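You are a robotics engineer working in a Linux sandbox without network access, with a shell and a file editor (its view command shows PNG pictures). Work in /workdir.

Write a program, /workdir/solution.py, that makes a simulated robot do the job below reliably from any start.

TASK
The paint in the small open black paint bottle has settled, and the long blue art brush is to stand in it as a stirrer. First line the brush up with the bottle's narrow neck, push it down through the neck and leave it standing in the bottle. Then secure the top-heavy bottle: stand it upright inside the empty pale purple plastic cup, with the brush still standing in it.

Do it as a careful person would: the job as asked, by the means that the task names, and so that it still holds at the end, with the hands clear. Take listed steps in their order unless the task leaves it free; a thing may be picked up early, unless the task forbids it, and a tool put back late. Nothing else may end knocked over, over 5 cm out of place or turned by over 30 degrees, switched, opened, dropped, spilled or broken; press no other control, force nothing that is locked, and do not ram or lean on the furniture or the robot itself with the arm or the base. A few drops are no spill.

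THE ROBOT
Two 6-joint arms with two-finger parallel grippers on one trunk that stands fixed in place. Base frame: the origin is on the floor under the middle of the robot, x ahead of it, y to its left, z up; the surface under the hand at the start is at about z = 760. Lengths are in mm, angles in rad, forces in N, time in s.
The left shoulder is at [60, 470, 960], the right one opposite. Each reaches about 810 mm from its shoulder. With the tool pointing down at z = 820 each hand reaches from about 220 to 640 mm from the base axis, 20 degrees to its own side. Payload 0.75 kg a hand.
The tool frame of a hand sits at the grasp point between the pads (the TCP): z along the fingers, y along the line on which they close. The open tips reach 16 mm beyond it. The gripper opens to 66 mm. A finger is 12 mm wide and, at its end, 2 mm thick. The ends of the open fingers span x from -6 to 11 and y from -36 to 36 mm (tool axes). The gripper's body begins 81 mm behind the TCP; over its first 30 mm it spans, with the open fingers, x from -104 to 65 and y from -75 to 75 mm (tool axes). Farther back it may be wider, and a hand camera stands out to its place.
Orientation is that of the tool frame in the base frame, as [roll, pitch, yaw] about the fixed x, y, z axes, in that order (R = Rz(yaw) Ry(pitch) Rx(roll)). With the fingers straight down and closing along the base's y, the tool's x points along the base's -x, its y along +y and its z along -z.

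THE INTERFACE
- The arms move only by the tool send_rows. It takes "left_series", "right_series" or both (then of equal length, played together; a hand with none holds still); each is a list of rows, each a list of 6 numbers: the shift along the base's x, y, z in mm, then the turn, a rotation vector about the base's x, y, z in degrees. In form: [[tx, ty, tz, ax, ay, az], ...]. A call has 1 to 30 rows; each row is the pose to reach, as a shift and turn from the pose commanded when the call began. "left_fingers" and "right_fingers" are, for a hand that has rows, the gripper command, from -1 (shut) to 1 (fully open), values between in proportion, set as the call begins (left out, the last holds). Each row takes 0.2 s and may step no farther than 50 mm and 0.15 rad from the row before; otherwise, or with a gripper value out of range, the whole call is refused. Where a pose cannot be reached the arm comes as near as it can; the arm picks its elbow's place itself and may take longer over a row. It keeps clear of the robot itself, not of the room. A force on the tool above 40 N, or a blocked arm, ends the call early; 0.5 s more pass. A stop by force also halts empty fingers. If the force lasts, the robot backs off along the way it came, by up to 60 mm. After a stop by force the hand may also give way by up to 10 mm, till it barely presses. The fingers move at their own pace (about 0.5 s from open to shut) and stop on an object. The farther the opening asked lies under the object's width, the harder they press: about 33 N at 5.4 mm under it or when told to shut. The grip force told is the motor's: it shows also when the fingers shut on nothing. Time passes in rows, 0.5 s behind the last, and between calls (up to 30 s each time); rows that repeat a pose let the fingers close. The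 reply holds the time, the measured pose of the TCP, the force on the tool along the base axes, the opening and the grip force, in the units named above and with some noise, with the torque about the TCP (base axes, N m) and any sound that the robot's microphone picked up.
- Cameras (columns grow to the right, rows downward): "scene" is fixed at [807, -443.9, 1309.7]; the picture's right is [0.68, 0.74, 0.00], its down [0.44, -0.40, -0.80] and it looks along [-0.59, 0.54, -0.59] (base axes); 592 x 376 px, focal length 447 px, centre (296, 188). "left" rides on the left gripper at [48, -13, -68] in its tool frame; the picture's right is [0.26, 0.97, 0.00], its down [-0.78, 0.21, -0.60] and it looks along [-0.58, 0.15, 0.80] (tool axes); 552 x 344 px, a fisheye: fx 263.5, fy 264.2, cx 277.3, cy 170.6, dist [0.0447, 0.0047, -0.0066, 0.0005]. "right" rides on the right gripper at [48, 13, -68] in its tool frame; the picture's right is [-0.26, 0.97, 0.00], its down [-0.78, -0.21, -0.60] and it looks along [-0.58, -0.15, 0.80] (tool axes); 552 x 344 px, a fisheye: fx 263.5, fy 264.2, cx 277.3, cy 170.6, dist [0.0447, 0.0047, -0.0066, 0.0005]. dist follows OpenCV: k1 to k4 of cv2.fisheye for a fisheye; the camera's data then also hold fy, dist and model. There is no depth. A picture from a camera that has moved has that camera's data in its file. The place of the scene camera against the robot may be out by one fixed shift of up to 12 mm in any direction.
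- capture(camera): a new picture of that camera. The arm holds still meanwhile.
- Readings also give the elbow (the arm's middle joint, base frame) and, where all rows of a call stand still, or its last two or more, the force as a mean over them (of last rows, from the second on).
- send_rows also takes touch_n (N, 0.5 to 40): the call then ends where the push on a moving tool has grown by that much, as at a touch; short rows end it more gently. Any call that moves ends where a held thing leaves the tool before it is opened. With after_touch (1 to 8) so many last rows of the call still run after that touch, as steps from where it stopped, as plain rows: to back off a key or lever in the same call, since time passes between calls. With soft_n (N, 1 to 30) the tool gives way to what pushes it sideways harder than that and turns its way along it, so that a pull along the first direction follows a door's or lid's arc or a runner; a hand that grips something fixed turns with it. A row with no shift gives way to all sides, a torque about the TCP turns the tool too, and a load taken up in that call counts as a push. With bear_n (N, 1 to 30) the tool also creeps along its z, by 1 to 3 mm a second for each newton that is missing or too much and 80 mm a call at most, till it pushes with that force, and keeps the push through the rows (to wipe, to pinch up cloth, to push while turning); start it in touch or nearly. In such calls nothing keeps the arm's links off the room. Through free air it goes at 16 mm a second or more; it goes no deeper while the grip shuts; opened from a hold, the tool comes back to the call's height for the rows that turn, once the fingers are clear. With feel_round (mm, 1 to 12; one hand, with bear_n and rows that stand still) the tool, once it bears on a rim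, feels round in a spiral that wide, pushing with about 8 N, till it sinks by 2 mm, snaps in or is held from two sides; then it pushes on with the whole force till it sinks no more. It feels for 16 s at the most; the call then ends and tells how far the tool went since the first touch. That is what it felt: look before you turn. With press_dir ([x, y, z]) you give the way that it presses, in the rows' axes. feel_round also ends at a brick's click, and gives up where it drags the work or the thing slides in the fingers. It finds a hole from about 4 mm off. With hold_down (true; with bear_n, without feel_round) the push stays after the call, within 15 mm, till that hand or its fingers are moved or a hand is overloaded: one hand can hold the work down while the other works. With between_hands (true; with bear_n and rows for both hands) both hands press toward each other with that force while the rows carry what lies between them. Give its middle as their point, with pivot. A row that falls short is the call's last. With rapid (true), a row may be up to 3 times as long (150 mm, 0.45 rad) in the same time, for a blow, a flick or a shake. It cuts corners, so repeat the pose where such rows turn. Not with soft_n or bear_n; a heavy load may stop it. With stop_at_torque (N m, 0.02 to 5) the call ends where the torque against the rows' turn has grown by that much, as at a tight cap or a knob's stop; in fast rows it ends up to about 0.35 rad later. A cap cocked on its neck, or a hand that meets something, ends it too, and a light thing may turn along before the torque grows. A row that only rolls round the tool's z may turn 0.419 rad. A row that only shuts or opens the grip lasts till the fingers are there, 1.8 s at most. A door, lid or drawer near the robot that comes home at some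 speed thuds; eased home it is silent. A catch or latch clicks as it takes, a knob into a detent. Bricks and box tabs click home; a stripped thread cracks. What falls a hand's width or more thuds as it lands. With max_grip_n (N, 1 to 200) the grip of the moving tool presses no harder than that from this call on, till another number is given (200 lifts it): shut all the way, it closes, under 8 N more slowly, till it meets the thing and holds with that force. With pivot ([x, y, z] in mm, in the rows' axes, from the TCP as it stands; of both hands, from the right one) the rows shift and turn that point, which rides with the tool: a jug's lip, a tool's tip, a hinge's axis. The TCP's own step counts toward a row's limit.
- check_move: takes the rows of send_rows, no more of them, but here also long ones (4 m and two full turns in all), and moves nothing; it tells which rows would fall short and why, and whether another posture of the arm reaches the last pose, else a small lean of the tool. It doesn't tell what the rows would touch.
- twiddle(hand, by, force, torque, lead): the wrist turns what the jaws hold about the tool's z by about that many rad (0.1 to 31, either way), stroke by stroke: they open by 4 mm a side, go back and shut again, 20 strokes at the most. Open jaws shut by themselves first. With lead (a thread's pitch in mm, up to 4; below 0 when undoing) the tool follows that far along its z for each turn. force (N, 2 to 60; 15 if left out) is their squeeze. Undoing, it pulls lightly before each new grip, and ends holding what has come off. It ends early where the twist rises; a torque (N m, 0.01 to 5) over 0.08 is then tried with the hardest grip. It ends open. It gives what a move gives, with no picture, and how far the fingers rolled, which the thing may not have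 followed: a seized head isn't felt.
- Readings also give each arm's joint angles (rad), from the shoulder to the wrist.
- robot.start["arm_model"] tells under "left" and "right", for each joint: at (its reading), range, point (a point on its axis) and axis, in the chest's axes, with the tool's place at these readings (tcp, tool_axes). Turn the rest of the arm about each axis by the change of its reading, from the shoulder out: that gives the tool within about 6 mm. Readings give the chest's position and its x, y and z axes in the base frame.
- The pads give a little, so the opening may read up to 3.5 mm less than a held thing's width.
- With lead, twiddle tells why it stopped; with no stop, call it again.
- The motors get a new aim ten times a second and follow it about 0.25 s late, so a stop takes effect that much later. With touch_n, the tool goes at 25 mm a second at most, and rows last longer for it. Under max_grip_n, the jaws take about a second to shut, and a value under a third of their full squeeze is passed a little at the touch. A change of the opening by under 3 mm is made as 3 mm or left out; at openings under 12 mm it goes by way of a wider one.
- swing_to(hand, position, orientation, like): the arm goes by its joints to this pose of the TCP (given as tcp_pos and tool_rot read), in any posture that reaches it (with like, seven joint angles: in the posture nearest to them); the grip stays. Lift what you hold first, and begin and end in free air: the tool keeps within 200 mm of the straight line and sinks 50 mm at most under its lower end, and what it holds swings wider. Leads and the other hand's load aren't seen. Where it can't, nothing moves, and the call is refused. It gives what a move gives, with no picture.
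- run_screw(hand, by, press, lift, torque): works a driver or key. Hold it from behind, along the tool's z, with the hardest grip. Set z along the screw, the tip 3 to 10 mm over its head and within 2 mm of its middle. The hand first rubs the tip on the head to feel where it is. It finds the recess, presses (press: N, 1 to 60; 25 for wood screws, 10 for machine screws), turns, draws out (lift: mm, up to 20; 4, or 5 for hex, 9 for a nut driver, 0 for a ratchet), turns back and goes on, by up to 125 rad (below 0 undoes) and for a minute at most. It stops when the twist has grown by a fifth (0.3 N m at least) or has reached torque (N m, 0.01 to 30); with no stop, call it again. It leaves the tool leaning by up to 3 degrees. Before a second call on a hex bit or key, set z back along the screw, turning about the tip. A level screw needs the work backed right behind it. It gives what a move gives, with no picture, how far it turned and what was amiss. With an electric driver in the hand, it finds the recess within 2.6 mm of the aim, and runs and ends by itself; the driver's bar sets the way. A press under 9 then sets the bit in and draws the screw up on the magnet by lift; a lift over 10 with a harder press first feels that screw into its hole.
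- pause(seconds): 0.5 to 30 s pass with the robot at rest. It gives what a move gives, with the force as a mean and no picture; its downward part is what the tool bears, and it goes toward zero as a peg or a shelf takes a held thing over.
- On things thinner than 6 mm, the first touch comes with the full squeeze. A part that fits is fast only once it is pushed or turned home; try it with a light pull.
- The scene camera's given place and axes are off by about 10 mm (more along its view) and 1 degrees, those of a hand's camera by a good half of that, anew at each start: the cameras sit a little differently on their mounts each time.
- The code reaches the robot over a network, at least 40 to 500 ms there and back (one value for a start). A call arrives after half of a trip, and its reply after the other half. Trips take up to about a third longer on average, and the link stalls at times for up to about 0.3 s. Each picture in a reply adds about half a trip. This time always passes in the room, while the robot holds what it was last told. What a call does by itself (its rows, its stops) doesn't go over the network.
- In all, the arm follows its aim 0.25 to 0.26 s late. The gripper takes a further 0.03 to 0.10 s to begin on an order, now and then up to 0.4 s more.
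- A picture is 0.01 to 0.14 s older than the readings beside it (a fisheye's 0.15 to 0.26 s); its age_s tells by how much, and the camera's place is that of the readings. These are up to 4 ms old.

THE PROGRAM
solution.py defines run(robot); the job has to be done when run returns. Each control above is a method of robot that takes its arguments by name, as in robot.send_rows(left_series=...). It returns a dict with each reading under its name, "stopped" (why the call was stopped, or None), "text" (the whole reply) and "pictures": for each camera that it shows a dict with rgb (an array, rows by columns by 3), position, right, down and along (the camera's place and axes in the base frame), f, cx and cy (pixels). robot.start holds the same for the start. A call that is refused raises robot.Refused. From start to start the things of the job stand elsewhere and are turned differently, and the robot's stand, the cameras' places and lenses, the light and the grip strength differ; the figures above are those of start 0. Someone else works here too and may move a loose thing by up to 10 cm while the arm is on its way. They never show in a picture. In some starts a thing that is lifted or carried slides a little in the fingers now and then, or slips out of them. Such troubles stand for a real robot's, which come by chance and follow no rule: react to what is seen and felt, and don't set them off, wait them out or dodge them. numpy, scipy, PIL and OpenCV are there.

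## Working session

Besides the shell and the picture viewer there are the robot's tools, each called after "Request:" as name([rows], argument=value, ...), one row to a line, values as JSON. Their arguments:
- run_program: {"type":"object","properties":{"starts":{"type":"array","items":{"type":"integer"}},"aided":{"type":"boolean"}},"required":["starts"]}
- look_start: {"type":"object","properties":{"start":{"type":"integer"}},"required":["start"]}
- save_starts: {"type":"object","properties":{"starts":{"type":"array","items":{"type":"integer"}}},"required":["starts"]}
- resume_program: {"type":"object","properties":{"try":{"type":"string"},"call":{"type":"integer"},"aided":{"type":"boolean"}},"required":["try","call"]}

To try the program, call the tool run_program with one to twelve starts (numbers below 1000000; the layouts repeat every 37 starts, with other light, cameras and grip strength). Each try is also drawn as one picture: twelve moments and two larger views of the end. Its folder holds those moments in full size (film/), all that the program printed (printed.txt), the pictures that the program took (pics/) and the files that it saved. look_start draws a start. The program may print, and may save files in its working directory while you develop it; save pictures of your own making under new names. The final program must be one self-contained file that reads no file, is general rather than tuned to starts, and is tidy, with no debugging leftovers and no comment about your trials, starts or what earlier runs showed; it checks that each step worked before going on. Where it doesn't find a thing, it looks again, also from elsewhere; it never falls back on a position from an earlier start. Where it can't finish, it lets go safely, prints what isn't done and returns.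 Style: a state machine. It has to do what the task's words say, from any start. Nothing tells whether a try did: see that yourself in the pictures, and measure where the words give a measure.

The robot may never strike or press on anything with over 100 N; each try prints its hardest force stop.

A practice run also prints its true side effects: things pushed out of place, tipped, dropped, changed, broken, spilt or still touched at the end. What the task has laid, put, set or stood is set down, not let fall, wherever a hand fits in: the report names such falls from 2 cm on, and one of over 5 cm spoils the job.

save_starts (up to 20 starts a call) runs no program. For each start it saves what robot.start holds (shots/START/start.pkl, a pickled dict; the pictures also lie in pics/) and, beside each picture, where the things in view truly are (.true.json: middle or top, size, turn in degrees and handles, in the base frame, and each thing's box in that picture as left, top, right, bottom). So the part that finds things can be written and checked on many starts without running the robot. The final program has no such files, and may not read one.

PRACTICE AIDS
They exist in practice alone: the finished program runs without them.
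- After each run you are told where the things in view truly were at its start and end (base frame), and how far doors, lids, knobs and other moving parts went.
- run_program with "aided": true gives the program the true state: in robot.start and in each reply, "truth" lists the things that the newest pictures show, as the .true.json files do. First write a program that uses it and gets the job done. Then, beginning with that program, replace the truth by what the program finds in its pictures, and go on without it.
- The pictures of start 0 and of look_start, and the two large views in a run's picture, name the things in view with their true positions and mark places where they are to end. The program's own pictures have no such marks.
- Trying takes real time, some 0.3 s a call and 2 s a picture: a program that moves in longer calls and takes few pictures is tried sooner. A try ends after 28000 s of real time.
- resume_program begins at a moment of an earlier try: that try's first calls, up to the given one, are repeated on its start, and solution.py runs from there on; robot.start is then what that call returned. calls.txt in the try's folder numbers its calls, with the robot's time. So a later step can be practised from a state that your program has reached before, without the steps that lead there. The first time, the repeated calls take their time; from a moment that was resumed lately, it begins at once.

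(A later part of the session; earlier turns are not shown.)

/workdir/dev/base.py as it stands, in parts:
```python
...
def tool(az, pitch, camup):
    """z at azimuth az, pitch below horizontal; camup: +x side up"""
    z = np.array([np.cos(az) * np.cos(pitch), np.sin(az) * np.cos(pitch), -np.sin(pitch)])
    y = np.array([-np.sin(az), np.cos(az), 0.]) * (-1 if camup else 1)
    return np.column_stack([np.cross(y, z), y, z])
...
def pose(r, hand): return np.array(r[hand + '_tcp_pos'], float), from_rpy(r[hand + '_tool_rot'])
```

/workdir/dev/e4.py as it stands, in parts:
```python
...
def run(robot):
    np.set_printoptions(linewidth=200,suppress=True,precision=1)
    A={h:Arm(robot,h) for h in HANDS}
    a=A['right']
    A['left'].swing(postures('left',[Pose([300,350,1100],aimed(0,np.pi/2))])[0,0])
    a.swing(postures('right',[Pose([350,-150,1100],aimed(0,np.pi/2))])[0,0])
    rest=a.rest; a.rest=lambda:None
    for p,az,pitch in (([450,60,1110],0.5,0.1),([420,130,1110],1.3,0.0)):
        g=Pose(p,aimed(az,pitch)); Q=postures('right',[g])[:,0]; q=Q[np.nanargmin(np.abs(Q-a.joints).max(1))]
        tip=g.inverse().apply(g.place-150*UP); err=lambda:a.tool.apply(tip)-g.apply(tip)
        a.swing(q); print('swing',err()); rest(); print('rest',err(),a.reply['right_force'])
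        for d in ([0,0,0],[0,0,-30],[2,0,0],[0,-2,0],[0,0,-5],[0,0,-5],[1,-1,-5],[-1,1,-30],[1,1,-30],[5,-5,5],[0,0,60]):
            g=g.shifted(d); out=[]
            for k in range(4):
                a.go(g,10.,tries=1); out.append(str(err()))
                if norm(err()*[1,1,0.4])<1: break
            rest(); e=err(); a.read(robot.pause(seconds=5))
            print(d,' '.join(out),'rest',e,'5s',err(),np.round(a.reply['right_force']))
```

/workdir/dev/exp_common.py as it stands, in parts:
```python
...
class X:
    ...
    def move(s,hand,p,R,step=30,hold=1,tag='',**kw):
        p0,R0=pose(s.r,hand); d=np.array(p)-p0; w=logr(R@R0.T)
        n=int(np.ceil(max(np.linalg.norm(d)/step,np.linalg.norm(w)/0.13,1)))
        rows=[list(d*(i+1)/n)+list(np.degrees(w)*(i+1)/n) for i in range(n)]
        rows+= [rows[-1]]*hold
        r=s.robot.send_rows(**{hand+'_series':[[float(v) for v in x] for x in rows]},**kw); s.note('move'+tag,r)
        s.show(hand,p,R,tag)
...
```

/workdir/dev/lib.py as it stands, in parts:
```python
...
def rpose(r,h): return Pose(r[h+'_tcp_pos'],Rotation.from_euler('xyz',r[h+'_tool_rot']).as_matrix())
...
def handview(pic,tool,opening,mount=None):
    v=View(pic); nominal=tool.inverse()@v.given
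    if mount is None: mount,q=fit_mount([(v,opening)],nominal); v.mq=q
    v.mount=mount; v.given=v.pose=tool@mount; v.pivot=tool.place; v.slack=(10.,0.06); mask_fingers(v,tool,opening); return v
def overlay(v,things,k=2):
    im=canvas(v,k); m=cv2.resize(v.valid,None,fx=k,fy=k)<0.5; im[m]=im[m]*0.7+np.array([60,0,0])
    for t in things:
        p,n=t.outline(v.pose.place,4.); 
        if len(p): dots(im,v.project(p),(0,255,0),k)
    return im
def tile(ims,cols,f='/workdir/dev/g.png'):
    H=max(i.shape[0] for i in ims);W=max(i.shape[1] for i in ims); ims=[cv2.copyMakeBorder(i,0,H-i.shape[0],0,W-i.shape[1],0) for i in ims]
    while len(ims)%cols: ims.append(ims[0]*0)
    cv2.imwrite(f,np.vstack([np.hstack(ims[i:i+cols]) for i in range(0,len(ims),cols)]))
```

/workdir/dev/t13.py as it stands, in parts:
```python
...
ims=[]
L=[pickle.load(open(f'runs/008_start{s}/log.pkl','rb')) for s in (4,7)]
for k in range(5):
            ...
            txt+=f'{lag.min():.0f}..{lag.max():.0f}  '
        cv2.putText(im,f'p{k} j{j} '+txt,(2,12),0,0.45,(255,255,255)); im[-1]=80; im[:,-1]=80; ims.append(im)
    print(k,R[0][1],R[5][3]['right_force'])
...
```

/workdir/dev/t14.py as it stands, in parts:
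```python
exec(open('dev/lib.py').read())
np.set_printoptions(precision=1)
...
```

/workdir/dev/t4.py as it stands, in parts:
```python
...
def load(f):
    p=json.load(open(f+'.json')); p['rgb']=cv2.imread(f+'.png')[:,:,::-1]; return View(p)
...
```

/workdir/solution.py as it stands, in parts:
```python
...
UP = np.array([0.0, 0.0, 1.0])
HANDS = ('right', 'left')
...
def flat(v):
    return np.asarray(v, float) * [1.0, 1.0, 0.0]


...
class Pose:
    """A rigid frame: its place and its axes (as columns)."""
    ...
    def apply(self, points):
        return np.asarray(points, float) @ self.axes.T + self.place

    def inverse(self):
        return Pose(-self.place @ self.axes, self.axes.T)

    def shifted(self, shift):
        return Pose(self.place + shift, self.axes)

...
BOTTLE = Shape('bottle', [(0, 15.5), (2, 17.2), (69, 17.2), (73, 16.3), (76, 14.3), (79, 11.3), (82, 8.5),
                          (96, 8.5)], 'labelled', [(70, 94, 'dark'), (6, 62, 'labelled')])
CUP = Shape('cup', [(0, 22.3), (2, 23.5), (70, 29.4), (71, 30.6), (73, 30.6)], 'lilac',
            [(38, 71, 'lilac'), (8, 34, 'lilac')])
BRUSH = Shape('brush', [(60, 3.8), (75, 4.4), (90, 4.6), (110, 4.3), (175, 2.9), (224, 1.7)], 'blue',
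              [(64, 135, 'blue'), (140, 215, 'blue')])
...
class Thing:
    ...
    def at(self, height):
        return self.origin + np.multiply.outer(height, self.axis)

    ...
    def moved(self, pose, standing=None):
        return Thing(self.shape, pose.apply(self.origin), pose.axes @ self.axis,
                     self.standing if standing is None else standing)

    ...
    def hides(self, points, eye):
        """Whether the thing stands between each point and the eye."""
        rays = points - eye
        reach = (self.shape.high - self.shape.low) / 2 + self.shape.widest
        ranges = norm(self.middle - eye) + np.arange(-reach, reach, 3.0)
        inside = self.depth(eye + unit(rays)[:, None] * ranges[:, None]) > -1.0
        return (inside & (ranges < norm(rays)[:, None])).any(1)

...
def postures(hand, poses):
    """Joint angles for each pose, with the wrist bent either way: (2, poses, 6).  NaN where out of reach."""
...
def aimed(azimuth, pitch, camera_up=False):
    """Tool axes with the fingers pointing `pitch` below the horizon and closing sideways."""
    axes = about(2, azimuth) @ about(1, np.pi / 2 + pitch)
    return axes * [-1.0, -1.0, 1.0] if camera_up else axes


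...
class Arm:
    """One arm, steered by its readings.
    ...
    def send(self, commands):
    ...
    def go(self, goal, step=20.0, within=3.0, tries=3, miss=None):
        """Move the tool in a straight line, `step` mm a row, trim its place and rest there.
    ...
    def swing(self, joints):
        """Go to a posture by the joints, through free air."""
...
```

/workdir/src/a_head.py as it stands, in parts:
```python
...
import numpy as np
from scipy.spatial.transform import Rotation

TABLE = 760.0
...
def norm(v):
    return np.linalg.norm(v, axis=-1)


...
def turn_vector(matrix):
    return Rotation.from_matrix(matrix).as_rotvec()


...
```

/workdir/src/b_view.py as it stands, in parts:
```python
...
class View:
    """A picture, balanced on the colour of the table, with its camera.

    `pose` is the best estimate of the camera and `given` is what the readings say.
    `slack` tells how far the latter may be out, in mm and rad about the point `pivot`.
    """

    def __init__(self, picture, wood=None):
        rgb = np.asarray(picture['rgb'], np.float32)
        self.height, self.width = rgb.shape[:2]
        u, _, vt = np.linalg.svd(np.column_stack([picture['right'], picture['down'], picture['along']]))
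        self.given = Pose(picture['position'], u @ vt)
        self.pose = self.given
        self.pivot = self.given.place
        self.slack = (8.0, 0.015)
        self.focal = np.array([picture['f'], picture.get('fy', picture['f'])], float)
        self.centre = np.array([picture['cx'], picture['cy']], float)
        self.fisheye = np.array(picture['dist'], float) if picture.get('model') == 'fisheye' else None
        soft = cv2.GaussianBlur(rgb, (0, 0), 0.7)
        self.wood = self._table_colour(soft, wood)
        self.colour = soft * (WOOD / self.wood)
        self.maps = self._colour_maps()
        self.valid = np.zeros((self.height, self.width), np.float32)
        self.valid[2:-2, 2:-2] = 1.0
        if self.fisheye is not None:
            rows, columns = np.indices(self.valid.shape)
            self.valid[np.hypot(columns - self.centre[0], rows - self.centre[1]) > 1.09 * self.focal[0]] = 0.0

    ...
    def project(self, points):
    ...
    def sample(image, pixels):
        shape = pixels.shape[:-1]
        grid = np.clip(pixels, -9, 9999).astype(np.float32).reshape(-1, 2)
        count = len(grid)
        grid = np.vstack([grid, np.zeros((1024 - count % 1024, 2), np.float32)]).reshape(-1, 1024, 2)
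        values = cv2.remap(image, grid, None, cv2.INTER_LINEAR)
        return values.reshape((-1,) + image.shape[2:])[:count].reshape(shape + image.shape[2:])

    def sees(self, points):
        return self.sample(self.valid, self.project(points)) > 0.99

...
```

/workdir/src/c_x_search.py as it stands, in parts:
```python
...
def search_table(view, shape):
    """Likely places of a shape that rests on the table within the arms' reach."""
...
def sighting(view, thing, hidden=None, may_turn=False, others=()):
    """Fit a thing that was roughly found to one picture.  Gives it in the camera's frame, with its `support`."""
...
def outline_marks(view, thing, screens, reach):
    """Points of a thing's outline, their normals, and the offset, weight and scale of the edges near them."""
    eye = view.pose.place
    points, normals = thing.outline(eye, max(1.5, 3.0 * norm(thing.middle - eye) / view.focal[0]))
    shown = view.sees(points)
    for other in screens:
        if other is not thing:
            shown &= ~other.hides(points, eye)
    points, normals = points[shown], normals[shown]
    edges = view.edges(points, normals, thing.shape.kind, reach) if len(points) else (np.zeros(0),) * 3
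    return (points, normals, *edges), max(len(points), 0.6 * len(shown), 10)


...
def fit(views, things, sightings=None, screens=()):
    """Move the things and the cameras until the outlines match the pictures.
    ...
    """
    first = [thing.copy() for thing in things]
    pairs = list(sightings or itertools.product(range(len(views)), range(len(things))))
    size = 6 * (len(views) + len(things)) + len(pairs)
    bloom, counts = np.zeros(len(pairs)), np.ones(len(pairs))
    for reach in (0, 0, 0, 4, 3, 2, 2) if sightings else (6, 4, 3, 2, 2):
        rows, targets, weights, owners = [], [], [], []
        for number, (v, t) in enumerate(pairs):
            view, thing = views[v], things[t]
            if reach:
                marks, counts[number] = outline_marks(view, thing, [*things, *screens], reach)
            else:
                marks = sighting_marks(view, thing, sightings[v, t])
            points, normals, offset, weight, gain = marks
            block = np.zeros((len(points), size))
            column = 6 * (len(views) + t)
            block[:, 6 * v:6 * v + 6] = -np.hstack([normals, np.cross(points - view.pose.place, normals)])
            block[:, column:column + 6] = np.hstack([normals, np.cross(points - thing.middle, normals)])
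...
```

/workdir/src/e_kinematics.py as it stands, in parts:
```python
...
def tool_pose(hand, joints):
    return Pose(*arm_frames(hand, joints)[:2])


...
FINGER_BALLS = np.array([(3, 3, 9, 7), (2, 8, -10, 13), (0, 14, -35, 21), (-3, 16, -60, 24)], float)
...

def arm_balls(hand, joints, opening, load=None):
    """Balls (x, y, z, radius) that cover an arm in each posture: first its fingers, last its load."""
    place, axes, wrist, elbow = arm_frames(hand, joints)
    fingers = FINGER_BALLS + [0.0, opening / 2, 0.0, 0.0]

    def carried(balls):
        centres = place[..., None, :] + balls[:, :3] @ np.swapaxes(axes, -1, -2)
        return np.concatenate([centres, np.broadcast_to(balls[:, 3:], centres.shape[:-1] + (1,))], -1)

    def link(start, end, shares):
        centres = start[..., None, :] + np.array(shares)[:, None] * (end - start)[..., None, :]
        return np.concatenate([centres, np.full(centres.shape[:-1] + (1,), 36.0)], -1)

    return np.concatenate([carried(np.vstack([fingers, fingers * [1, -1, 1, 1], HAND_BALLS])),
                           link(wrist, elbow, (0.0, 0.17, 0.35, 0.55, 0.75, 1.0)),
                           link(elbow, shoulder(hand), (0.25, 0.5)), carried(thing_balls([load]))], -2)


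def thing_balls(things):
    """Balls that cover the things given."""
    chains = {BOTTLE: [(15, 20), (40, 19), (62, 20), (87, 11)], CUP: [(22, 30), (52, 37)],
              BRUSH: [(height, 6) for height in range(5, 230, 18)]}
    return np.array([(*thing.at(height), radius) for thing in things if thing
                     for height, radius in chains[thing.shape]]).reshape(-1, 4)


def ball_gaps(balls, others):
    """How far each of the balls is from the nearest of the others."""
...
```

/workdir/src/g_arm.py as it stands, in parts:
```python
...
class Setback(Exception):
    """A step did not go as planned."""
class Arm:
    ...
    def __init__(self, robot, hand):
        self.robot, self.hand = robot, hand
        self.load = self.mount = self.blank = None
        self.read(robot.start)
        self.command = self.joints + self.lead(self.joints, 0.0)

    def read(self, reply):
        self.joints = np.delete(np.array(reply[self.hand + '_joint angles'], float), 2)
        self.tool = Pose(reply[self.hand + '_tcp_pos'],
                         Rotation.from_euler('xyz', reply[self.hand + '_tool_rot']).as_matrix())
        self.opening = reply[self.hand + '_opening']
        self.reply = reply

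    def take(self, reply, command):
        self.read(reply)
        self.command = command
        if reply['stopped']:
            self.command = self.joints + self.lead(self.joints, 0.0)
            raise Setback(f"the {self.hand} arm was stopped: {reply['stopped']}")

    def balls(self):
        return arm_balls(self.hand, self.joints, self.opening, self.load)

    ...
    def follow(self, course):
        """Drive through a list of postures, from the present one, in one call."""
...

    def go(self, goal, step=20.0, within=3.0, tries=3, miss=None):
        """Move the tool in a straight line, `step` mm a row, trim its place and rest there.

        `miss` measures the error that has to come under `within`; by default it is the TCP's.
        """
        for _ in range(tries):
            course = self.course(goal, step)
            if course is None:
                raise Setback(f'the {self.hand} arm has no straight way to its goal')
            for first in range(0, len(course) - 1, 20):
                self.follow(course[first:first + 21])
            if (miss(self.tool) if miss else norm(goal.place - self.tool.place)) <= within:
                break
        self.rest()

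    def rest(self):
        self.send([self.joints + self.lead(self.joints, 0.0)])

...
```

Request:
run_program(starts=[4])

```text
start 4: the program ran to its end; ended at 245 s after 110 calls; force stops 0; side effects: none; picture: runs/010_start4/film.png
truly, at the start (base frame, mm): art brush middle [446.0, -58.0, 765.0], turned 122.0 degrees; paint black top [500.0, 181.0, 764.0], turned 29.0 degrees; black paint bottle middle [500.0, 181.0, 808.0], turned 29.0 degrees; lilac cup top [388.0, 142.0, 764.0], turned 141.0 degrees; marker pen cap middle [342.0, 438.0, 877.0], turned 90.0 degrees; marker pen cap middle [327.0, 452.0, 877.0], turned 90.0 degrees; plastic cup middle [388.0, 142.0, 797.0], turned 141.0 degrees; marker pen middle [342.0, 438.0, 827.0], turned 90.0 degrees; marker pen middle [327.0, 452.0, 827.0], turned 90.0 degrees; ball of twine middle [480.0, 450.0, 795.0], turned 90.0 degrees; pen pot middle [350.0, 460.0, 809.0], turned 90.0 degrees; black lacing cord middle [560.0, -5.0, 761.0]; punch lever middle [593.0, -170.0, 826.0], turned to -0.0 degrees (shut 0.0, open 24.0); lid middle [520.0, 240.0, 768.0], turned 90.0 degrees; awl middle [618.0, -42.0, 767.0], turned -93.0 degrees; mask cut-out middle [595.0, 95.0, 761.0], turned -180.0 degrees
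truly, at the end (base frame, mm): art brush middle [446.0, -58.0, 765.0], turned 122.0 degrees; paint black top [500.0, 181.0, 764.0], turned 29.0 degrees; black paint bottle middle [500.0, 181.0, 808.0], turned 29.0 degrees; lilac cup top [388.0, 142.0, 764.0], turned 141.0 degrees; marker pen cap middle [342.0, 438.0, 877.0], turned 90.0 degrees; marker pen cap middle [327.0, 452.0, 877.0], turned 90.0 degrees; plastic cup middle [388.0, 142.0, 797.0], turned 141.0 degrees; marker pen middle [342.0, 438.0, 827.0], turned 90.0 degrees; marker pen middle [327.0, 452.0, 827.0], turned 90.0 degrees; pen pot middle [350.0, 460.0, 809.0], turned 90.0 degrees; lid middle [520.0, 240.0, 768.0], turned 90.0 degrees; mask cut-out middle [595.0, 95.0, 761.0], turned -180.0 degrees; black lacing cord middle [560.0, -5.0, 761.0]; ball of twine middle [480.0, 450.0, 795.0], turned 90.0 degrees; awl middle [618.0, -42.0, 767.0], turned -93.0 degrees; rinse jar middle [720.0, 134.0, 813.0], turned 90.0 degrees
truly, parts that move: punch lever turns from 0 (shut) to 24 (open) degrees: -0 at the start, -0 to -0 on the way, -0 at the end
]
[0, 0, 0] [ 0.1  0.8 -0.2] rest [0.3 1.  0.3] 5s [0.9 2.1 2.4] [-3. -5. -2.]
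[0, 0, -30] [-2.1  0.9 -2. ] [ 0.1 -3.7 -5.5] [-0.3  0.   3.4] [1.  2.6 1.3] rest [0.5 2.2 1. ] 5s [1.2 3.2 3. ] [-4. -5. -2.]
[2, 0, 0] [-0.2  2.6  0.8] [-0.8 -0.7 -3.6] [-0.5 -1.5 -2.9] [ 0.2  0.4 -0.3] rest [-0.3  0.2 -0.6] 5s [-0.7  0.9  0.7] [-1. -3. -2.]
[0, -2, 0] [-0.5  1.7  1.1] [-0.8  0.8 -0.3] [-0.2 -0.7  0.9] rest [-0.7  0.1  1.3] 5s [-0.9  0.   1.4] [ 2.  5. -0.]
[0, 0, -5] [-0.7  0.2 -1.5] rest [-2.   0.2 -3.2] 5s [-1.6  1.3 -1.5] [-1.  0. -1.]
[0, 0, -5] [-0.9  0.9  0. ] [-0.6  0.7 -2. ] [-0.3 -3.5 -5.5] [-2.6 -0.1 -5.6] rest [-2.8 -0.1 -5.3] 5s [-2.8  0.2 -4.7] [1. 2. 0.]
[1, -1, -5] [-1.8  1.7  1.4] [-0.1  0.9  1.5] [-0.2 -1.4 -1.2] [-0.  -2.5 -2.3] rest [-0.5 -1.7 -2.4] 5s [-1.  -2.2 -3.6] [ 4.  8. -1.]
[-1, 1, -30] [-0.3  1.8 -1.7] [-0.2 -0.2 -0.5] rest [-2.9  0.2 -1.4] 5s [-2.7  1.1  0.3] [ 0. -2. -1.]
[1, 1, -30] [-2.8  1.2 -2.1] [ 0.2 -0.8 -1.5] [ 0.1 -1.  -2.9] [-0.9 -0.6 -4.2] rest [-2.1 -0.9 -4.9] 5s [-2.1 -0.3 -4.6] [-0. -0. -1.]
[5, -5, 5] [-3.   0.7 -2.1] [ 1.1 -0.6  1. ] [ 0.9 -0.2  1.8] [-0.4  0.6 -0.5] rest [-1.5  1.4 -1.2] 5s [-1.5  2.  -0.8] [ 2.  2. -0.]
[0, 0, 60] [-2.4  1.4 -1.8] [-1.4  0.2 -0.6] [-0.4  2.   2. ] [-0.3 -0.1  0.5] rest [-0.8 -0.   1. ] 5s [-0.9  1.   2.2] [-2. -3. -1.]
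swing [ 0.1 -1.2 -2.9]
rest [ 1.  -1.  -2.6] [2.0, 0.4, -1.9]
[0, 0, 0] [ 0.3  0.1 -1.3] rest [ 0.1  0.1 -1.2] 5s [ 0.   0.4 -0.5] [ 0.  0. -2.]
[0, 0, -30] [ 0.7  0.1 -1.5] rest [ 0.3  0.3 -1.9] 5s [ 1.   0.2 -1. ] [3. 3. 0.]
[2, 0, 0] [ 0.2 -0.7  0.9] rest [ 0.7 -0.6  1.6] 5s [ 0.5 -0.5  1.7] [ 2.  2. -1.]
[0, -2, 0] [0.6 1.4 1.8] [-0.7 -1.  -1.9] [-0.4 -0.6 -0.5] rest [ 1.  -0.5  1. ] 5s [ 0. -1.  0.] [6. 6. 0.]
[0, 0, -5] [-0.2 -0.6 -0.9] rest [ 0.2 -0.4 -0.8] 5s [-0.2 -0.5 -0.8] [ 3.  3. -1.]
[0, 0, -5] [ 0.4  0.4 -3.8] [-0.4 -0.3 -1.3] rest [-0.1 -0.5 -1.2] 5s [ 0.1 -0.5 -0.7] [ 1.  1. -2.]
[1, -1, -5] [ 0.  -0.8 -0.5] rest [-0.1 -0.9 -1.7] 5s [-0.4 -1.4 -2.2] [ 7.  8. -2.]
[-1, 1, -30] [ 0.1 -1.3 -2. ] [-1.   0.1 -1.2] [-0.8  1.1 -0.8] [-0.7 -0.4 -2. ] rest [-0.6 -0.7 -2.3] 5s [-0.6 -0.2 -1.4] [-1. -2. -1.]
[1, 1, -30] [ 0.3 -1.3 -1.4] [ 0.2 -1.1 -2.2] [-0.8 -0.7 -2.6] [-0.6  0.9 -0.4] rest [-0.4  0.9 -0.4] 5s [-0.6  0.8 -0.4] [ 3.  3. -0.]
[5, -5, 5] [-0.4  0.2 -1.6] rest [-1.   0.4 -1.5] 5s [-1.5  0.9 -1.2] [ 4.  3. -1.]
[0, 0, 60] [-1.3  0.  -0.7] [ 1.  -0.5  1. ] [ 0.1 -0.6  2.3] [-0.3 -0.2  0.4] rest [-0.1  0.3  0.7] 5s [-0.7  0.7  0.4] [ 3.  4. -1.]
```

```bash
cd /workdir; cat > dev/t15.py <<'E'
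exec(open('dev/lib.py').read())
def jac(h,q):
    p=tool_pose(h,q); J=np.zeros((6,6))
    for j in range(6):
        d=np.zeros(6); d[j]=1e-5; n=tool_pose(h,q+d); J[:3,j]=(n.place-p.place)/1e-5/1000; J[3:,j]=turn_vector(n.axes@p.axes.T)/1e-5
    return J
ims=[]
L=[pickle.load(open(f'runs/008_start{s}/log.pkl','rb')) for s in (4,7)]
for k in (0,1,2,4):
    for j in range(6):
        im=np.zeros((240,300,3),np.uint8); txt=''
        for log,col in zip(L,((0,255,0),(0,160,255))):
            R=[r for r in log if r[0]==k]; lag=np.array([r[1][j]-r[2][j] for r in R])*1000
            tau=-np.array([(jac('right',r[2]).T@np.r_[r[3]['right_force'],r[3]['right_ft_torque']])[j] for r in R])
            sx=[12,4,6,9,9,9][j]; sy=[100,20,40,300,150,1000][j]
            P=np.column_stack([150+(lag+[0,27,7,0,3,0][j])*sx,120-tau*sy]).astype(np.int32)
            cv2.polylines(im,[P],False,tuple(c//3 for c in col))
            for p in P: cv2.circle(im,tuple(p),2,col,-1)
            c=np.polyfit(tau,lag,1); txt+=f'k{1000/c[0]:.0f} z{c[1]:.0f} sd{np.std(lag-np.polyval(c,tau)):.1f} '
        cv2.putText(im,f'p{k} j{j} '+txt,(2,12),0,0.42,(255,255,255)); im[-1]=80; im[:,-1]=80; im[120]=60; ims.append(im)
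tile(ims,6)
E
python dev/t15.py
```

```text
(no output)
```

View /workdir/dev/g.png

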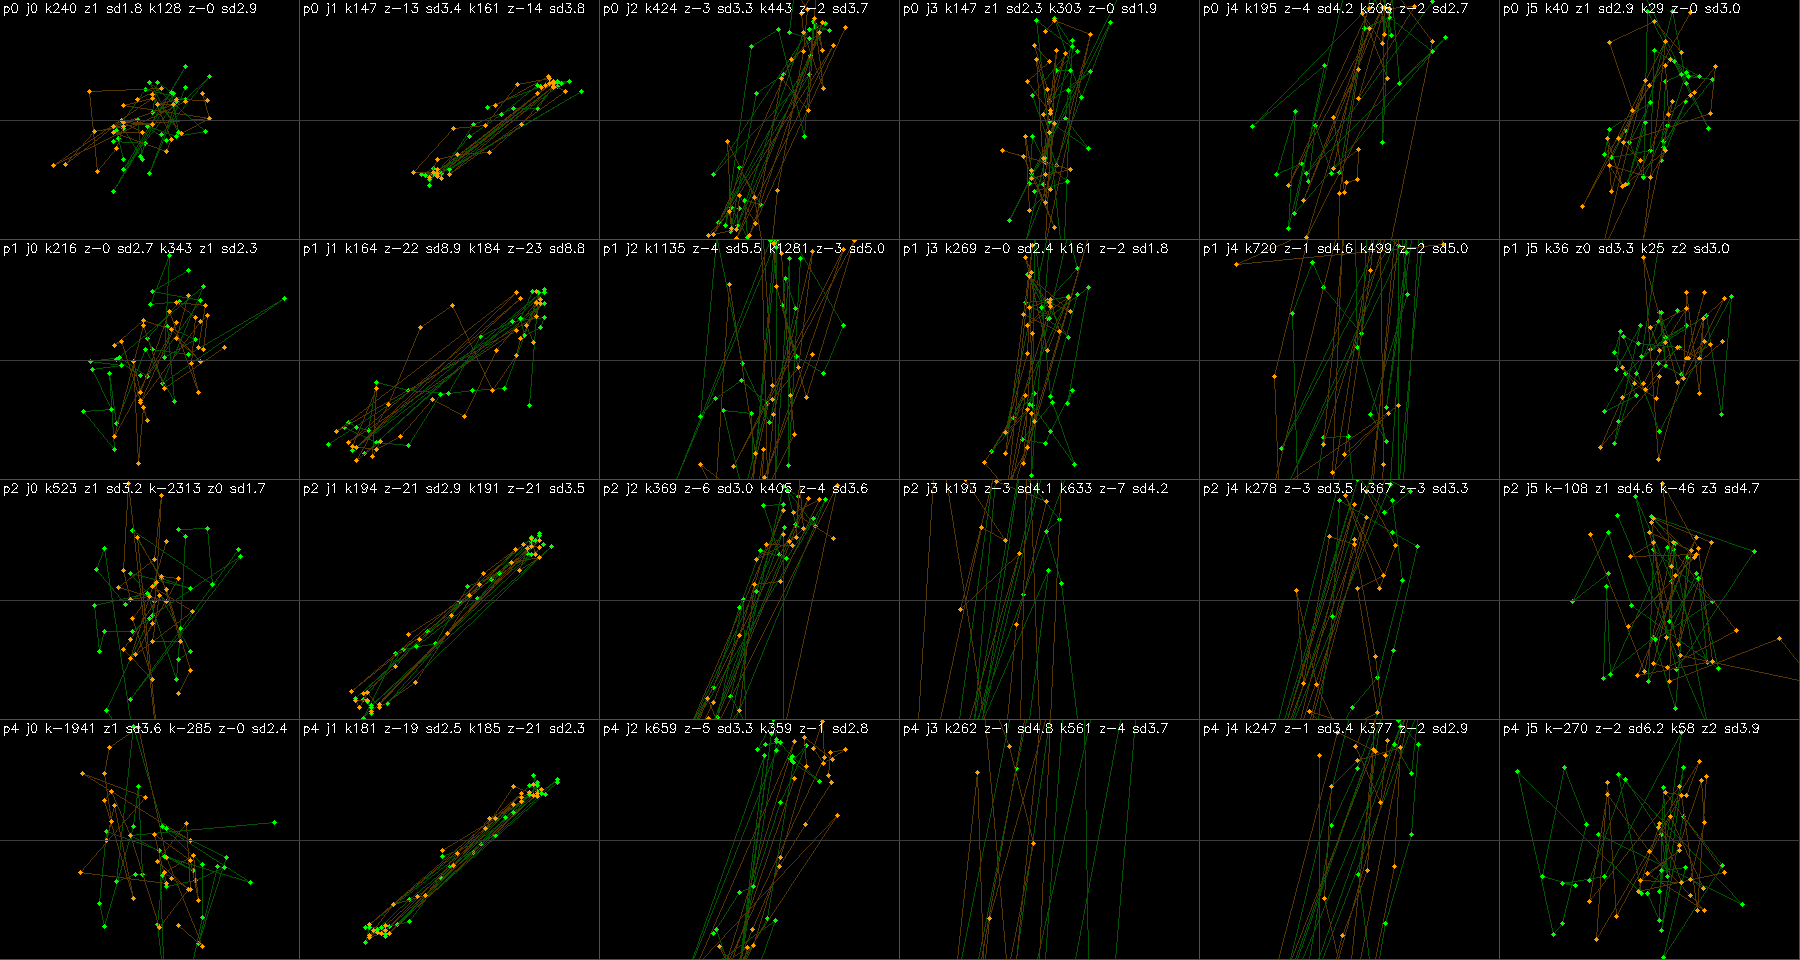

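```bash
cd /workdir; cat > dev/e4.py <<'E'
import pickle
def run(robot):
    np.set_printoptions(linewidth=200,suppress=True,precision=1)
    A={h:Arm(robot,h) for h in HANDS}
    a=A['right']
    A['left'].swing(postures('left',[Pose([300,350,1100],aimed(0,np.pi/2))])[0,0])
    a.swing(postures('right',[Pose([350,-150,1100],aimed(0,np.pi/2))])[0,0])
    rest=a.rest; a.rest=lambda:None
    def shift(d):
        c=tool_pose('right',a.command).shifted(d); Q=postures('right',[c])[:,0]; a.send([Q[np.nanargmin(np.abs(Q-a.command).max(1))]])
    rng=np.random.default_rng(0)
    for p,az,pitch in (([450,60,1110],0.5,0.1),([420,130,1110],1.3,0.0)):
        g=Pose(p,aimed(az,pitch)); Q=postures('right',[g])[:,0]; q=Q[np.nanargmin(np.abs(Q-a.joints).max(1))]
        tip=g.inverse().apply(g.place-150*UP); err=lambda:a.tool.apply(tip)-g.apply(tip)
        a.swing(q)
        for gain in (1.0,1.0,0.7,0.7):
            g=Pose(p,aimed(az,pitch)); a.go(g.shifted([0,0,30]),tries=1); a.go(g,tries=1); rest(); a.read(robot.pause(seconds=4))
            g=g.shifted([*rng.normal(0,2,2),-10]); a.go(g,10.,tries=1); out=[str(err()[:2])]
            for k in range(5):
                shift(-gain*flat(err())-0.3*UP); out.append(str(err()[:2]))
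            out.append(f'z{err()[2]:.1f} |')
            for k in range(3):
                g=g.shifted([0,0,-5]); shift(-gain*flat(err())-5*UP); out.append(str(err()[:2]))
            print(gain,' '.join(out),f'z{err()[2]:.1f}')
E
cat src/*.py dev/e4.py > solution.py
```

```text
(no output)
```

Request:
run_program(starts=[4])

```text
start 4: the program ran to its end; ended at 166 s after 110 calls; force stops 0; side effects: none; picture: runs/011_start4/film.png
truly, at the start (base frame, mm): art brush middle [446.0, -58.0, 765.0], turned 122.0 degrees; paint black top [500.0, 181.0, 764.0], turned 29.0 degrees; black paint bottle middle [500.0, 181.0, 808.0], turned 29.0 degrees; lilac cup top [388.0, 142.0, 764.0], turned 141.0 degrees; marker pen cap middle [342.0, 438.0, 877.0], turned 90.0 degrees; marker pen cap middle [327.0, 452.0, 877.0], turned 90.0 degrees; plastic cup middle [388.0, 142.0, 797.0], turned 141.0 degrees; marker pen middle [342.0, 438.0, 827.0], turned 90.0 degrees; marker pen middle [327.0, 452.0, 827.0], turned 90.0 degrees; ball of twine middle [480.0, 450.0, 795.0], turned 90.0 degrees; pen pot middle [350.0, 460.0, 809.0], turned 90.0 degrees; black lacing cord middle [560.0, -5.0, 761.0]; punch lever middle [593.0, -170.0, 826.0], turned to -0.0 degrees (shut 0.0, open 24.0); lid middle [520.0, 240.0, 768.0], turned 90.0 degrees; awl middle [618.0, -42.0, 767.0], turned -93.0 degrees; mask cut-out middle [595.0, 95.0, 761.0], turned -180.0 degrees
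truly, at the end (base frame, mm): art brush middle [446.0, -58.0, 765.0], turned 122.0 degrees; paint black top [500.0, 181.0, 764.0], turned 29.0 degrees; black paint bottle middle [500.0, 181.0, 808.0], turned 29.0 degrees; lilac cup top [388.0, 142.0, 764.0], turned 141.0 degrees; marker pen cap middle [342.0, 438.0, 877.0], turned 90.0 degrees; marker pen cap middle [327.0, 452.0, 877.0], turned 90.0 degrees; marker pen middle [342.0, 438.0, 827.0], turned 90.0 degrees; marker pen middle [327.0, 452.0, 827.0], turned 90.0 degrees; plastic cup middle [388.0, 142.0, 797.0], turned 141.0 degrees; pen pot middle [350.0, 460.0, 809.0], turned 90.0 degrees; ball of twine middle [480.0, 450.0, 795.0], turned 90.0 degrees; lid middle [520.0, 240.0, 768.0], turned 90.0 degrees; mask cut-out middle [595.0, 95.0, 761.0], turned -180.0 degrees; black lacing cord middle [560.0, -5.0, 761.0]; slop tub middle [370.0, 600.0, 817.0], turned 90.0 degrees; awl middle [618.0, -42.0, 767.0], turned -93.0 degrees
truly, parts that move: punch lever turns from 0 (shut) to 24 (open) degrees: -0 at the start, -0 to -0 on the way, -0 at the end
1.0 [-0.2 -0.2] [-0.5 -0.6] [-0.2 -0.8] [-0.1 -1. ] [-0. -1.] [0.6 0.4] z-9.4 | [1.4 2.2] [-0.9  0.1] [-1.4  0.3] z-3.5
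1.0 [-2.4  0.8] [ 0.4 -1.4] [ 0.3 -1.7] [ 0.3 -2.2] [0.7 1. ] [0.6 1.3] z-8.2 | [-0.1  0.9] [-0.5  0.2] [-0.8  0.1] z-3.3
0.7 [0.  1.3] [-1.2  0.2] [-1.2  0.1] [-1.2  0.1] [-1.2 -0. ] [-1.  -0.2] z-1.0 | [1.2 1.2] [0.2 0.8] [0.2 0.8] z10.1
0.7 [-1.7  0.6] [-0.3 -0.2] [ 0.2 -0.2] [ 0.2 -0.2] [0.5 0.1] [0.2 0.2] z-2.3 | [0.9 1.9] [1.3 2.8] [-0.1  1.4] z3.4
1.0 [-0.2  0.5] [ 0.2 -0. ] [ 0.3 -0.5] [ 0.5 -0.6] [-0.1 -0.3] [-0.4 -0.1] z-1.6 | [0.4 0.5] [-0.1 -0.1] [-0.3  1.3] z11.2
1.0 [ 2.1 -1.3] [-0.3 -0.1] [-0.9  0.1] [-1.1  0.1] [-1.4  0. ] [-1.5  0.1] z-0.7 | [-0.8  1.1] [2.3 1.4] [ 0.9 -1.6] z6.9
0.7 [ 0.8 -0.5] [-0.4  0. ] [-0.8  0.2] [-1.2  0.5] [-1.1  0.3] [-1.4  0.2] z0.7 | [-0.3  0.3] [0.2 0.5] [ 0.  -0.3] z13.1
0.7 [ 1.2 -1.2] [ 0.5 -0.5] [-0.9  0.2] [-1.1  0.1] [-1.2 -0. ] [-1.6  0. ] z-0.5 | [-0.8  1. ] [0.  1.8] [0.  0.1] z13.7
```

```bash
cd /workdir
cat > mk <<'E'
#!/bin/bash
cd /workdir
if [ "$1" = d ]; then cat src/*.py dev/debug.py > solution.py; else cat src/*.py > solution.py; fi
python -m py_compile solution.py && wc -l solution.py
E
chmod +x mk
python - <<'E'
s=open('src/a_head.py').read()
s=s.replace("from scipy.spatial.transform","from scipy.ndimage import distance_transform_edt, map_coordinates\nfrom scipy.sparse.csgraph import dijkstra\nfrom scipy.spatial.transform")
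open('src/a_head.py','w').write(s)
s=open('src/e_kinematics.py').read()
s=s.replace("opening, load=None):","opening, load=()):").replace("thing_balls([load])","thing_balls(load)")
open('src/e_kinematics.py','w').write(s)
s=open('src/b_view.py').read()
s=s.replace("        self.slack = (8.0, 0.015)\n","        self.slack = (8.0, 0.015)\n        self.drift = Pose()\n")
s=s.replace('''in mm and rad about the point `pivot`.
''','''in mm and rad about the point `pivot`.
    `drift` takes a held thing from where it is now to where it was when the picture was taken.
''')
open('src/b_view.py','w').write(s)
s=open('src/c_x_search.py').read()
s=s.replace('''    for other in screens:
        if other is not thing:
            shown &= ~other.hides(points, eye)
''','''    for other in screens:
        if other.shape is not thing.shape:
            shown &= ~other.hides(points, eye)
''')
s=s.replace('''            view, thing = views[v], things[t]
            if reach:''','''            view = views[v]
            thing = things[t] if things[t].standing else things[t].moved(view.drift)
            if reach:''')
open('src/c_x_search.py','w').write(s)

s=open('src/g_arm.py').read()
s=s.replace("        self.load = self.mount = self.blank = None\n","        self.load = ()\n        self.partner = self.nominal_mount = self.mount = self.blank = None\n")
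s=s.replace("        self.read(reply)\n        self.command = command\n","        self.read(reply)\n        self.partner.read(reply)\n        self.command = command\n")
s=s.replace("        self.reply = reply\n","")
a=s.index("    def go(self"); b=s.index("    def rest(self)")
s=s[:a]+'''    def move(self, goal, step=20.0):
        """Move the tool in a straight line, `step` mm a row."""
        course = self.course(goal, step)
        if course is None:
            raise Setback(f'the {self.hand} arm has no straight way to its goal')
        for first in range(0, len(course) - 1, 20):
            self.follow(course[first:first + 21])
        if norm(goal.place - self.tool.place) > 25.0:
            raise Setback(f'the {self.hand} arm fell short of its goal')

    def go(self, goal, step=20.0, within=5.0):
        """Move the tool in a straight line, trim its place to `within` mm and rest there."""
        for _ in range(3):
            self.move(goal, step)
            if norm(goal.place - self.tool.place) <= within:
                break
        self.rest()

    def touch_down(self, goal, beyond):
        """Lower the tool to a pose and up to `beyond` mm past it, until it is held up.  Tells whether it was."""
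        held_up = False
        for depth in np.arange(-4.0, beyond + 6.0, 3.5):
            aim = goal.shifted(-depth * UP)
            self.move(aim, 6.0)
            held_up = self.tool.place[2] - aim.place[2] > 5.0
            if held_up:
                break
        self.rest()
        return held_up

'''+s[b:]
open('src/g_arm.py','w').write(s)
E
cat > src/f_room.py <<'E'
# ---------------------------------------------------------------- where the arms may go

STAND_FRONT, STAND_TOP = 205.0, 838.0
CELL, FIRST_CELL, CELLS = 10.0, np.array([280.0, -560.0, TABLE + 4.0]), (52, 113, 22)


class Room:
    """The clutter on the table: whatever no picture shows to be air in front of bare wood."""

    def __init__(self, views, things):
        cells = FIRST_CELL + CELL * np.moveaxis(np.indices(CELLS), 0, -1)
        covered, clear = np.zeros(CELLS, bool), np.zeros(CELLS, bool)
        for view in views:
            busy = cv2.erode((view.maps['foreign'] > 0.6).astype(np.float32), np.ones((3, 3), np.uint8))
            busy = cv2.dilate(busy, np.ones((9, 9), np.uint8))
            seen, hit = view.sees(cells), view.sample(busy, view.project(cells)) > 0.5
            covered |= seen & hit
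            clear |= seen & ~hit
        on_table = np.logical_or.accumulate(clear[..., 0], 0)
        solid = np.logical_and.accumulate(covered & ~clear & on_table[..., None], 2)
        solid[..., 15:] = False
        solid[ball_gaps(np.insert(cells[..., 0, :], 3, 0.0, -1), thing_balls(things)) < 30.0] = False
        self.bare = CELL * distance_transform_edt(~solid[..., 0] & on_table)
        solid[..., 0] = False
        solid[-1, :, 0] = True
        self.distance = CELL * distance_transform_edt(~solid)

    def clutter_gaps(self, points):
        index = (points - FIRST_CELL) / CELL
        inside = np.clip(index, 0, np.array(CELLS) - 1)
        gaps = map_coordinates(self.distance, inside.reshape(-1, 3).T, order=1).reshape(points.shape[:-1])
        return np.hypot(gaps, CELL * norm(index - inside))

    def bare_around(self, points):
        """How far the bare table reaches around points on it."""
        return map_coordinates(self.bare, ((points - FIRST_CELL)[:, :2] / CELL).T, order=1)

    def clearance(self, balls, obstacles, at_work=False):
        """The least gap of an arm's balls in each posture.  Fingers at work may come down to the table."""
        centres, radii = balls[..., :3], balls[..., 3]
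        table = centres[..., 2] - radii - TABLE
        if at_work:
            table[..., :2 * len(FINGER_BALLS)] = np.inf
        stand = np.maximum(centres[..., 0] - STAND_FRONT, centres[..., 2] - STAND_TOP) - radii
        return np.minimum.reduce([table, stand, self.clutter_gaps(centres) - radii,
                                  ball_gaps(balls, obstacles)]).min(-1)


E
cat > dev/t16.py <<'E'
exec(open('dev/lib.py').read())
log=pickle.load(open('runs/007_start4/log.pkl','rb')); st=log[0][1]
views=[]; M={}
for h in HANDS:
    v=handview(st['pictures'][h],rpose(st,h),66.); M[h]=(rpose(st,h).inverse()@View(st['pictures'][h]).given,v.mount); views.append(v)
views.append(View(st['pictures']['scene']))
for _,r,j in log[1:]:
    c=list(r['pictures'])[0]; p=r['pictures'][c]
    if c=='scene': views.append(View(p))
    else: views.append(handview(p,View(p).given@M[c][0].inverse(),66.,M[c][1]))
t0=time.time(); things=[]; S={}
for sh in (BOTTLE,CUP,BRUSH):
    finds=[(v,sighting(view,c,may_turn=True)) for v,view in enumerate(views) for c in search_table(view,sh)]
    print([(v,s.moved(views[v].pose).origin.round().tolist()[:2],round(float(s.support),2),round(float(s.taper),1)) for v,s in finds if s.support>0.15])
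    v,b=max(finds,key=lambda f:f[1].support); th=b.moved(views[v].pose).on_table()
    for v,s in finds:
        if norm(s.moved(views[v].pose).middle-th.middle)<60 and s.support>0.25: S[v,len(things)]=s
    things.append(th)
print(time.time()-t0); fit(views,things,S); print(time.time()-t0)
for t in things: print(t.origin,t.axis,t.at(112.5),t.support)
for v in views: e=v.pose@v.given.inverse(); print(e.apply(v.pivot)-v.pivot,np.degrees(turn_vector(e.axes)),v.wood)
room=Room(views,things); print(time.time()-t0)
H=((room.distance==0).sum(2)*15).astype(np.uint8); im=cv2.applyColorMap(H,cv2.COLORMAP_JET); im[(H==0)]=0; im[(H==0)&(room.bare==0)]=80
im=cv2.resize(im[::-1,::-1],None,fx=5,fy=5,interpolation=cv2.INTER_NEAREST)
tile([overlay(v,things,1) for v in views]+[im],3)
E
python dev/t16.py
```

```text
[(1, [514.0, 184.0], 0.79, 0.0), (1, [511.0, 191.0], 0.24, 0.0), (2, [513.0, 169.0], 0.93, 0.0), (2, [502.0, 173.0], 0.41, 0.0), (3, [262.0, -50.0], 0.18, 0.0), (4, [256.0, -302.0], 0.25, 0.0), (5, [496.0, 190.0], 0.79, 0.0), (6, [391.0, 144.0], 0.23, 0.0), (6, [506.0, 190.0], 0.16, 0.0), (6, [332.0, 420.0], 0.23, 0.0), (7, [514.0, 169.0], 0.89, 0.0), (7, [503.0, 172.0], 0.45, 0.0), (7, [682.0, 278.0], 0.18, 0.0)]
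[(0, [400.0, 123.0], 0.89, 0.0), (0, [400.0, 123.0], 0.9, 0.0), (1, [408.0, 135.0], 0.26, 0.0), (2, [385.0, 138.0], 0.97, 0.0), (2, [385.0, 138.0], 0.93, 0.0), (2, [415.0, 124.0], 0.33, 0.0), (3, [399.0, 116.0], 0.77, 0.0), (3, [404.0, 134.0], 0.16, 0.0), (4, [385.0, 94.0], 0.5, 0.0), (5, [379.0, 141.0], 0.91, 0.0), (6, [393.0, 150.0], 0.58, 0.0), (6, [392.0, 151.0], 0.58, 0.0), (7, [380.0, 141.0], 0.97, 0.0), (7, [380.0, 141.0], 0.97, 0.0), (7, [397.0, 132.0], 0.5, 0.0)]
[(0, [401.0, 20.0], 0.79, 1.1), (0, [404.0, 17.0], 0.79, 1.4), (0, [401.0, 21.0], 0.79, 1.1), (2, [397.0, 24.0], 0.72, 1.8), (3, [398.0, 16.0], 0.68, 1.1), (3, [398.0, 16.0], 0.67, 1.3), (6, [406.0, 36.0], 0.48, 0.2), (7, [398.0, 24.0], 0.72, 1.9)]
2.6220645904541016
2.8379878997802734
[492.92 181.42 760.  ] [-0.  0.  1.] [492.92 181.44 872.5 ] 0.8448275862068966
[383.34 142.58 760.01] [-0. -0.  1.] [383.33 142.57 872.51] 0.6862745098039216
[381.35  40.9  764.71] [ 0.53 -0.85 -0.  ] [440.51 -54.79 764.7 ] 0.8461538461538461
[-8.39  2.35 -3.76] [ 4.56  2.74 -0.56] [147.58  92.05  52.02]
[ 1.79 -6.2  -2.18] [ 1.67  1.69 -4.25] [139.23  88.58  51.96]
[ 2.48 -4.29 -8.3 ] [0.56 0.59 0.35] [131.77  83.21  45.76]
[-7.62  9.77 -5.73] [ 3.96  2.86 -1.12] [156.48  99.15  57.34]
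[ 2.82 13.7  -4.9 ] [ 4.84  1.97 -0.22] [200.6  130.24  72.23]
[ 1.03  3.88 -4.7 ] [ 0.51  0.2  -3.67] [135.17  85.72  49.95]
[  3.77 -10.68  -9.13] [ 2.2   0.15 -4.78] [120.84  75.98  42.97]
[ 2.51 -4.56 -7.5 ] [0.55 0.65 0.39] [138.81  86.93  47.8 ]
3.0001444816589355
```

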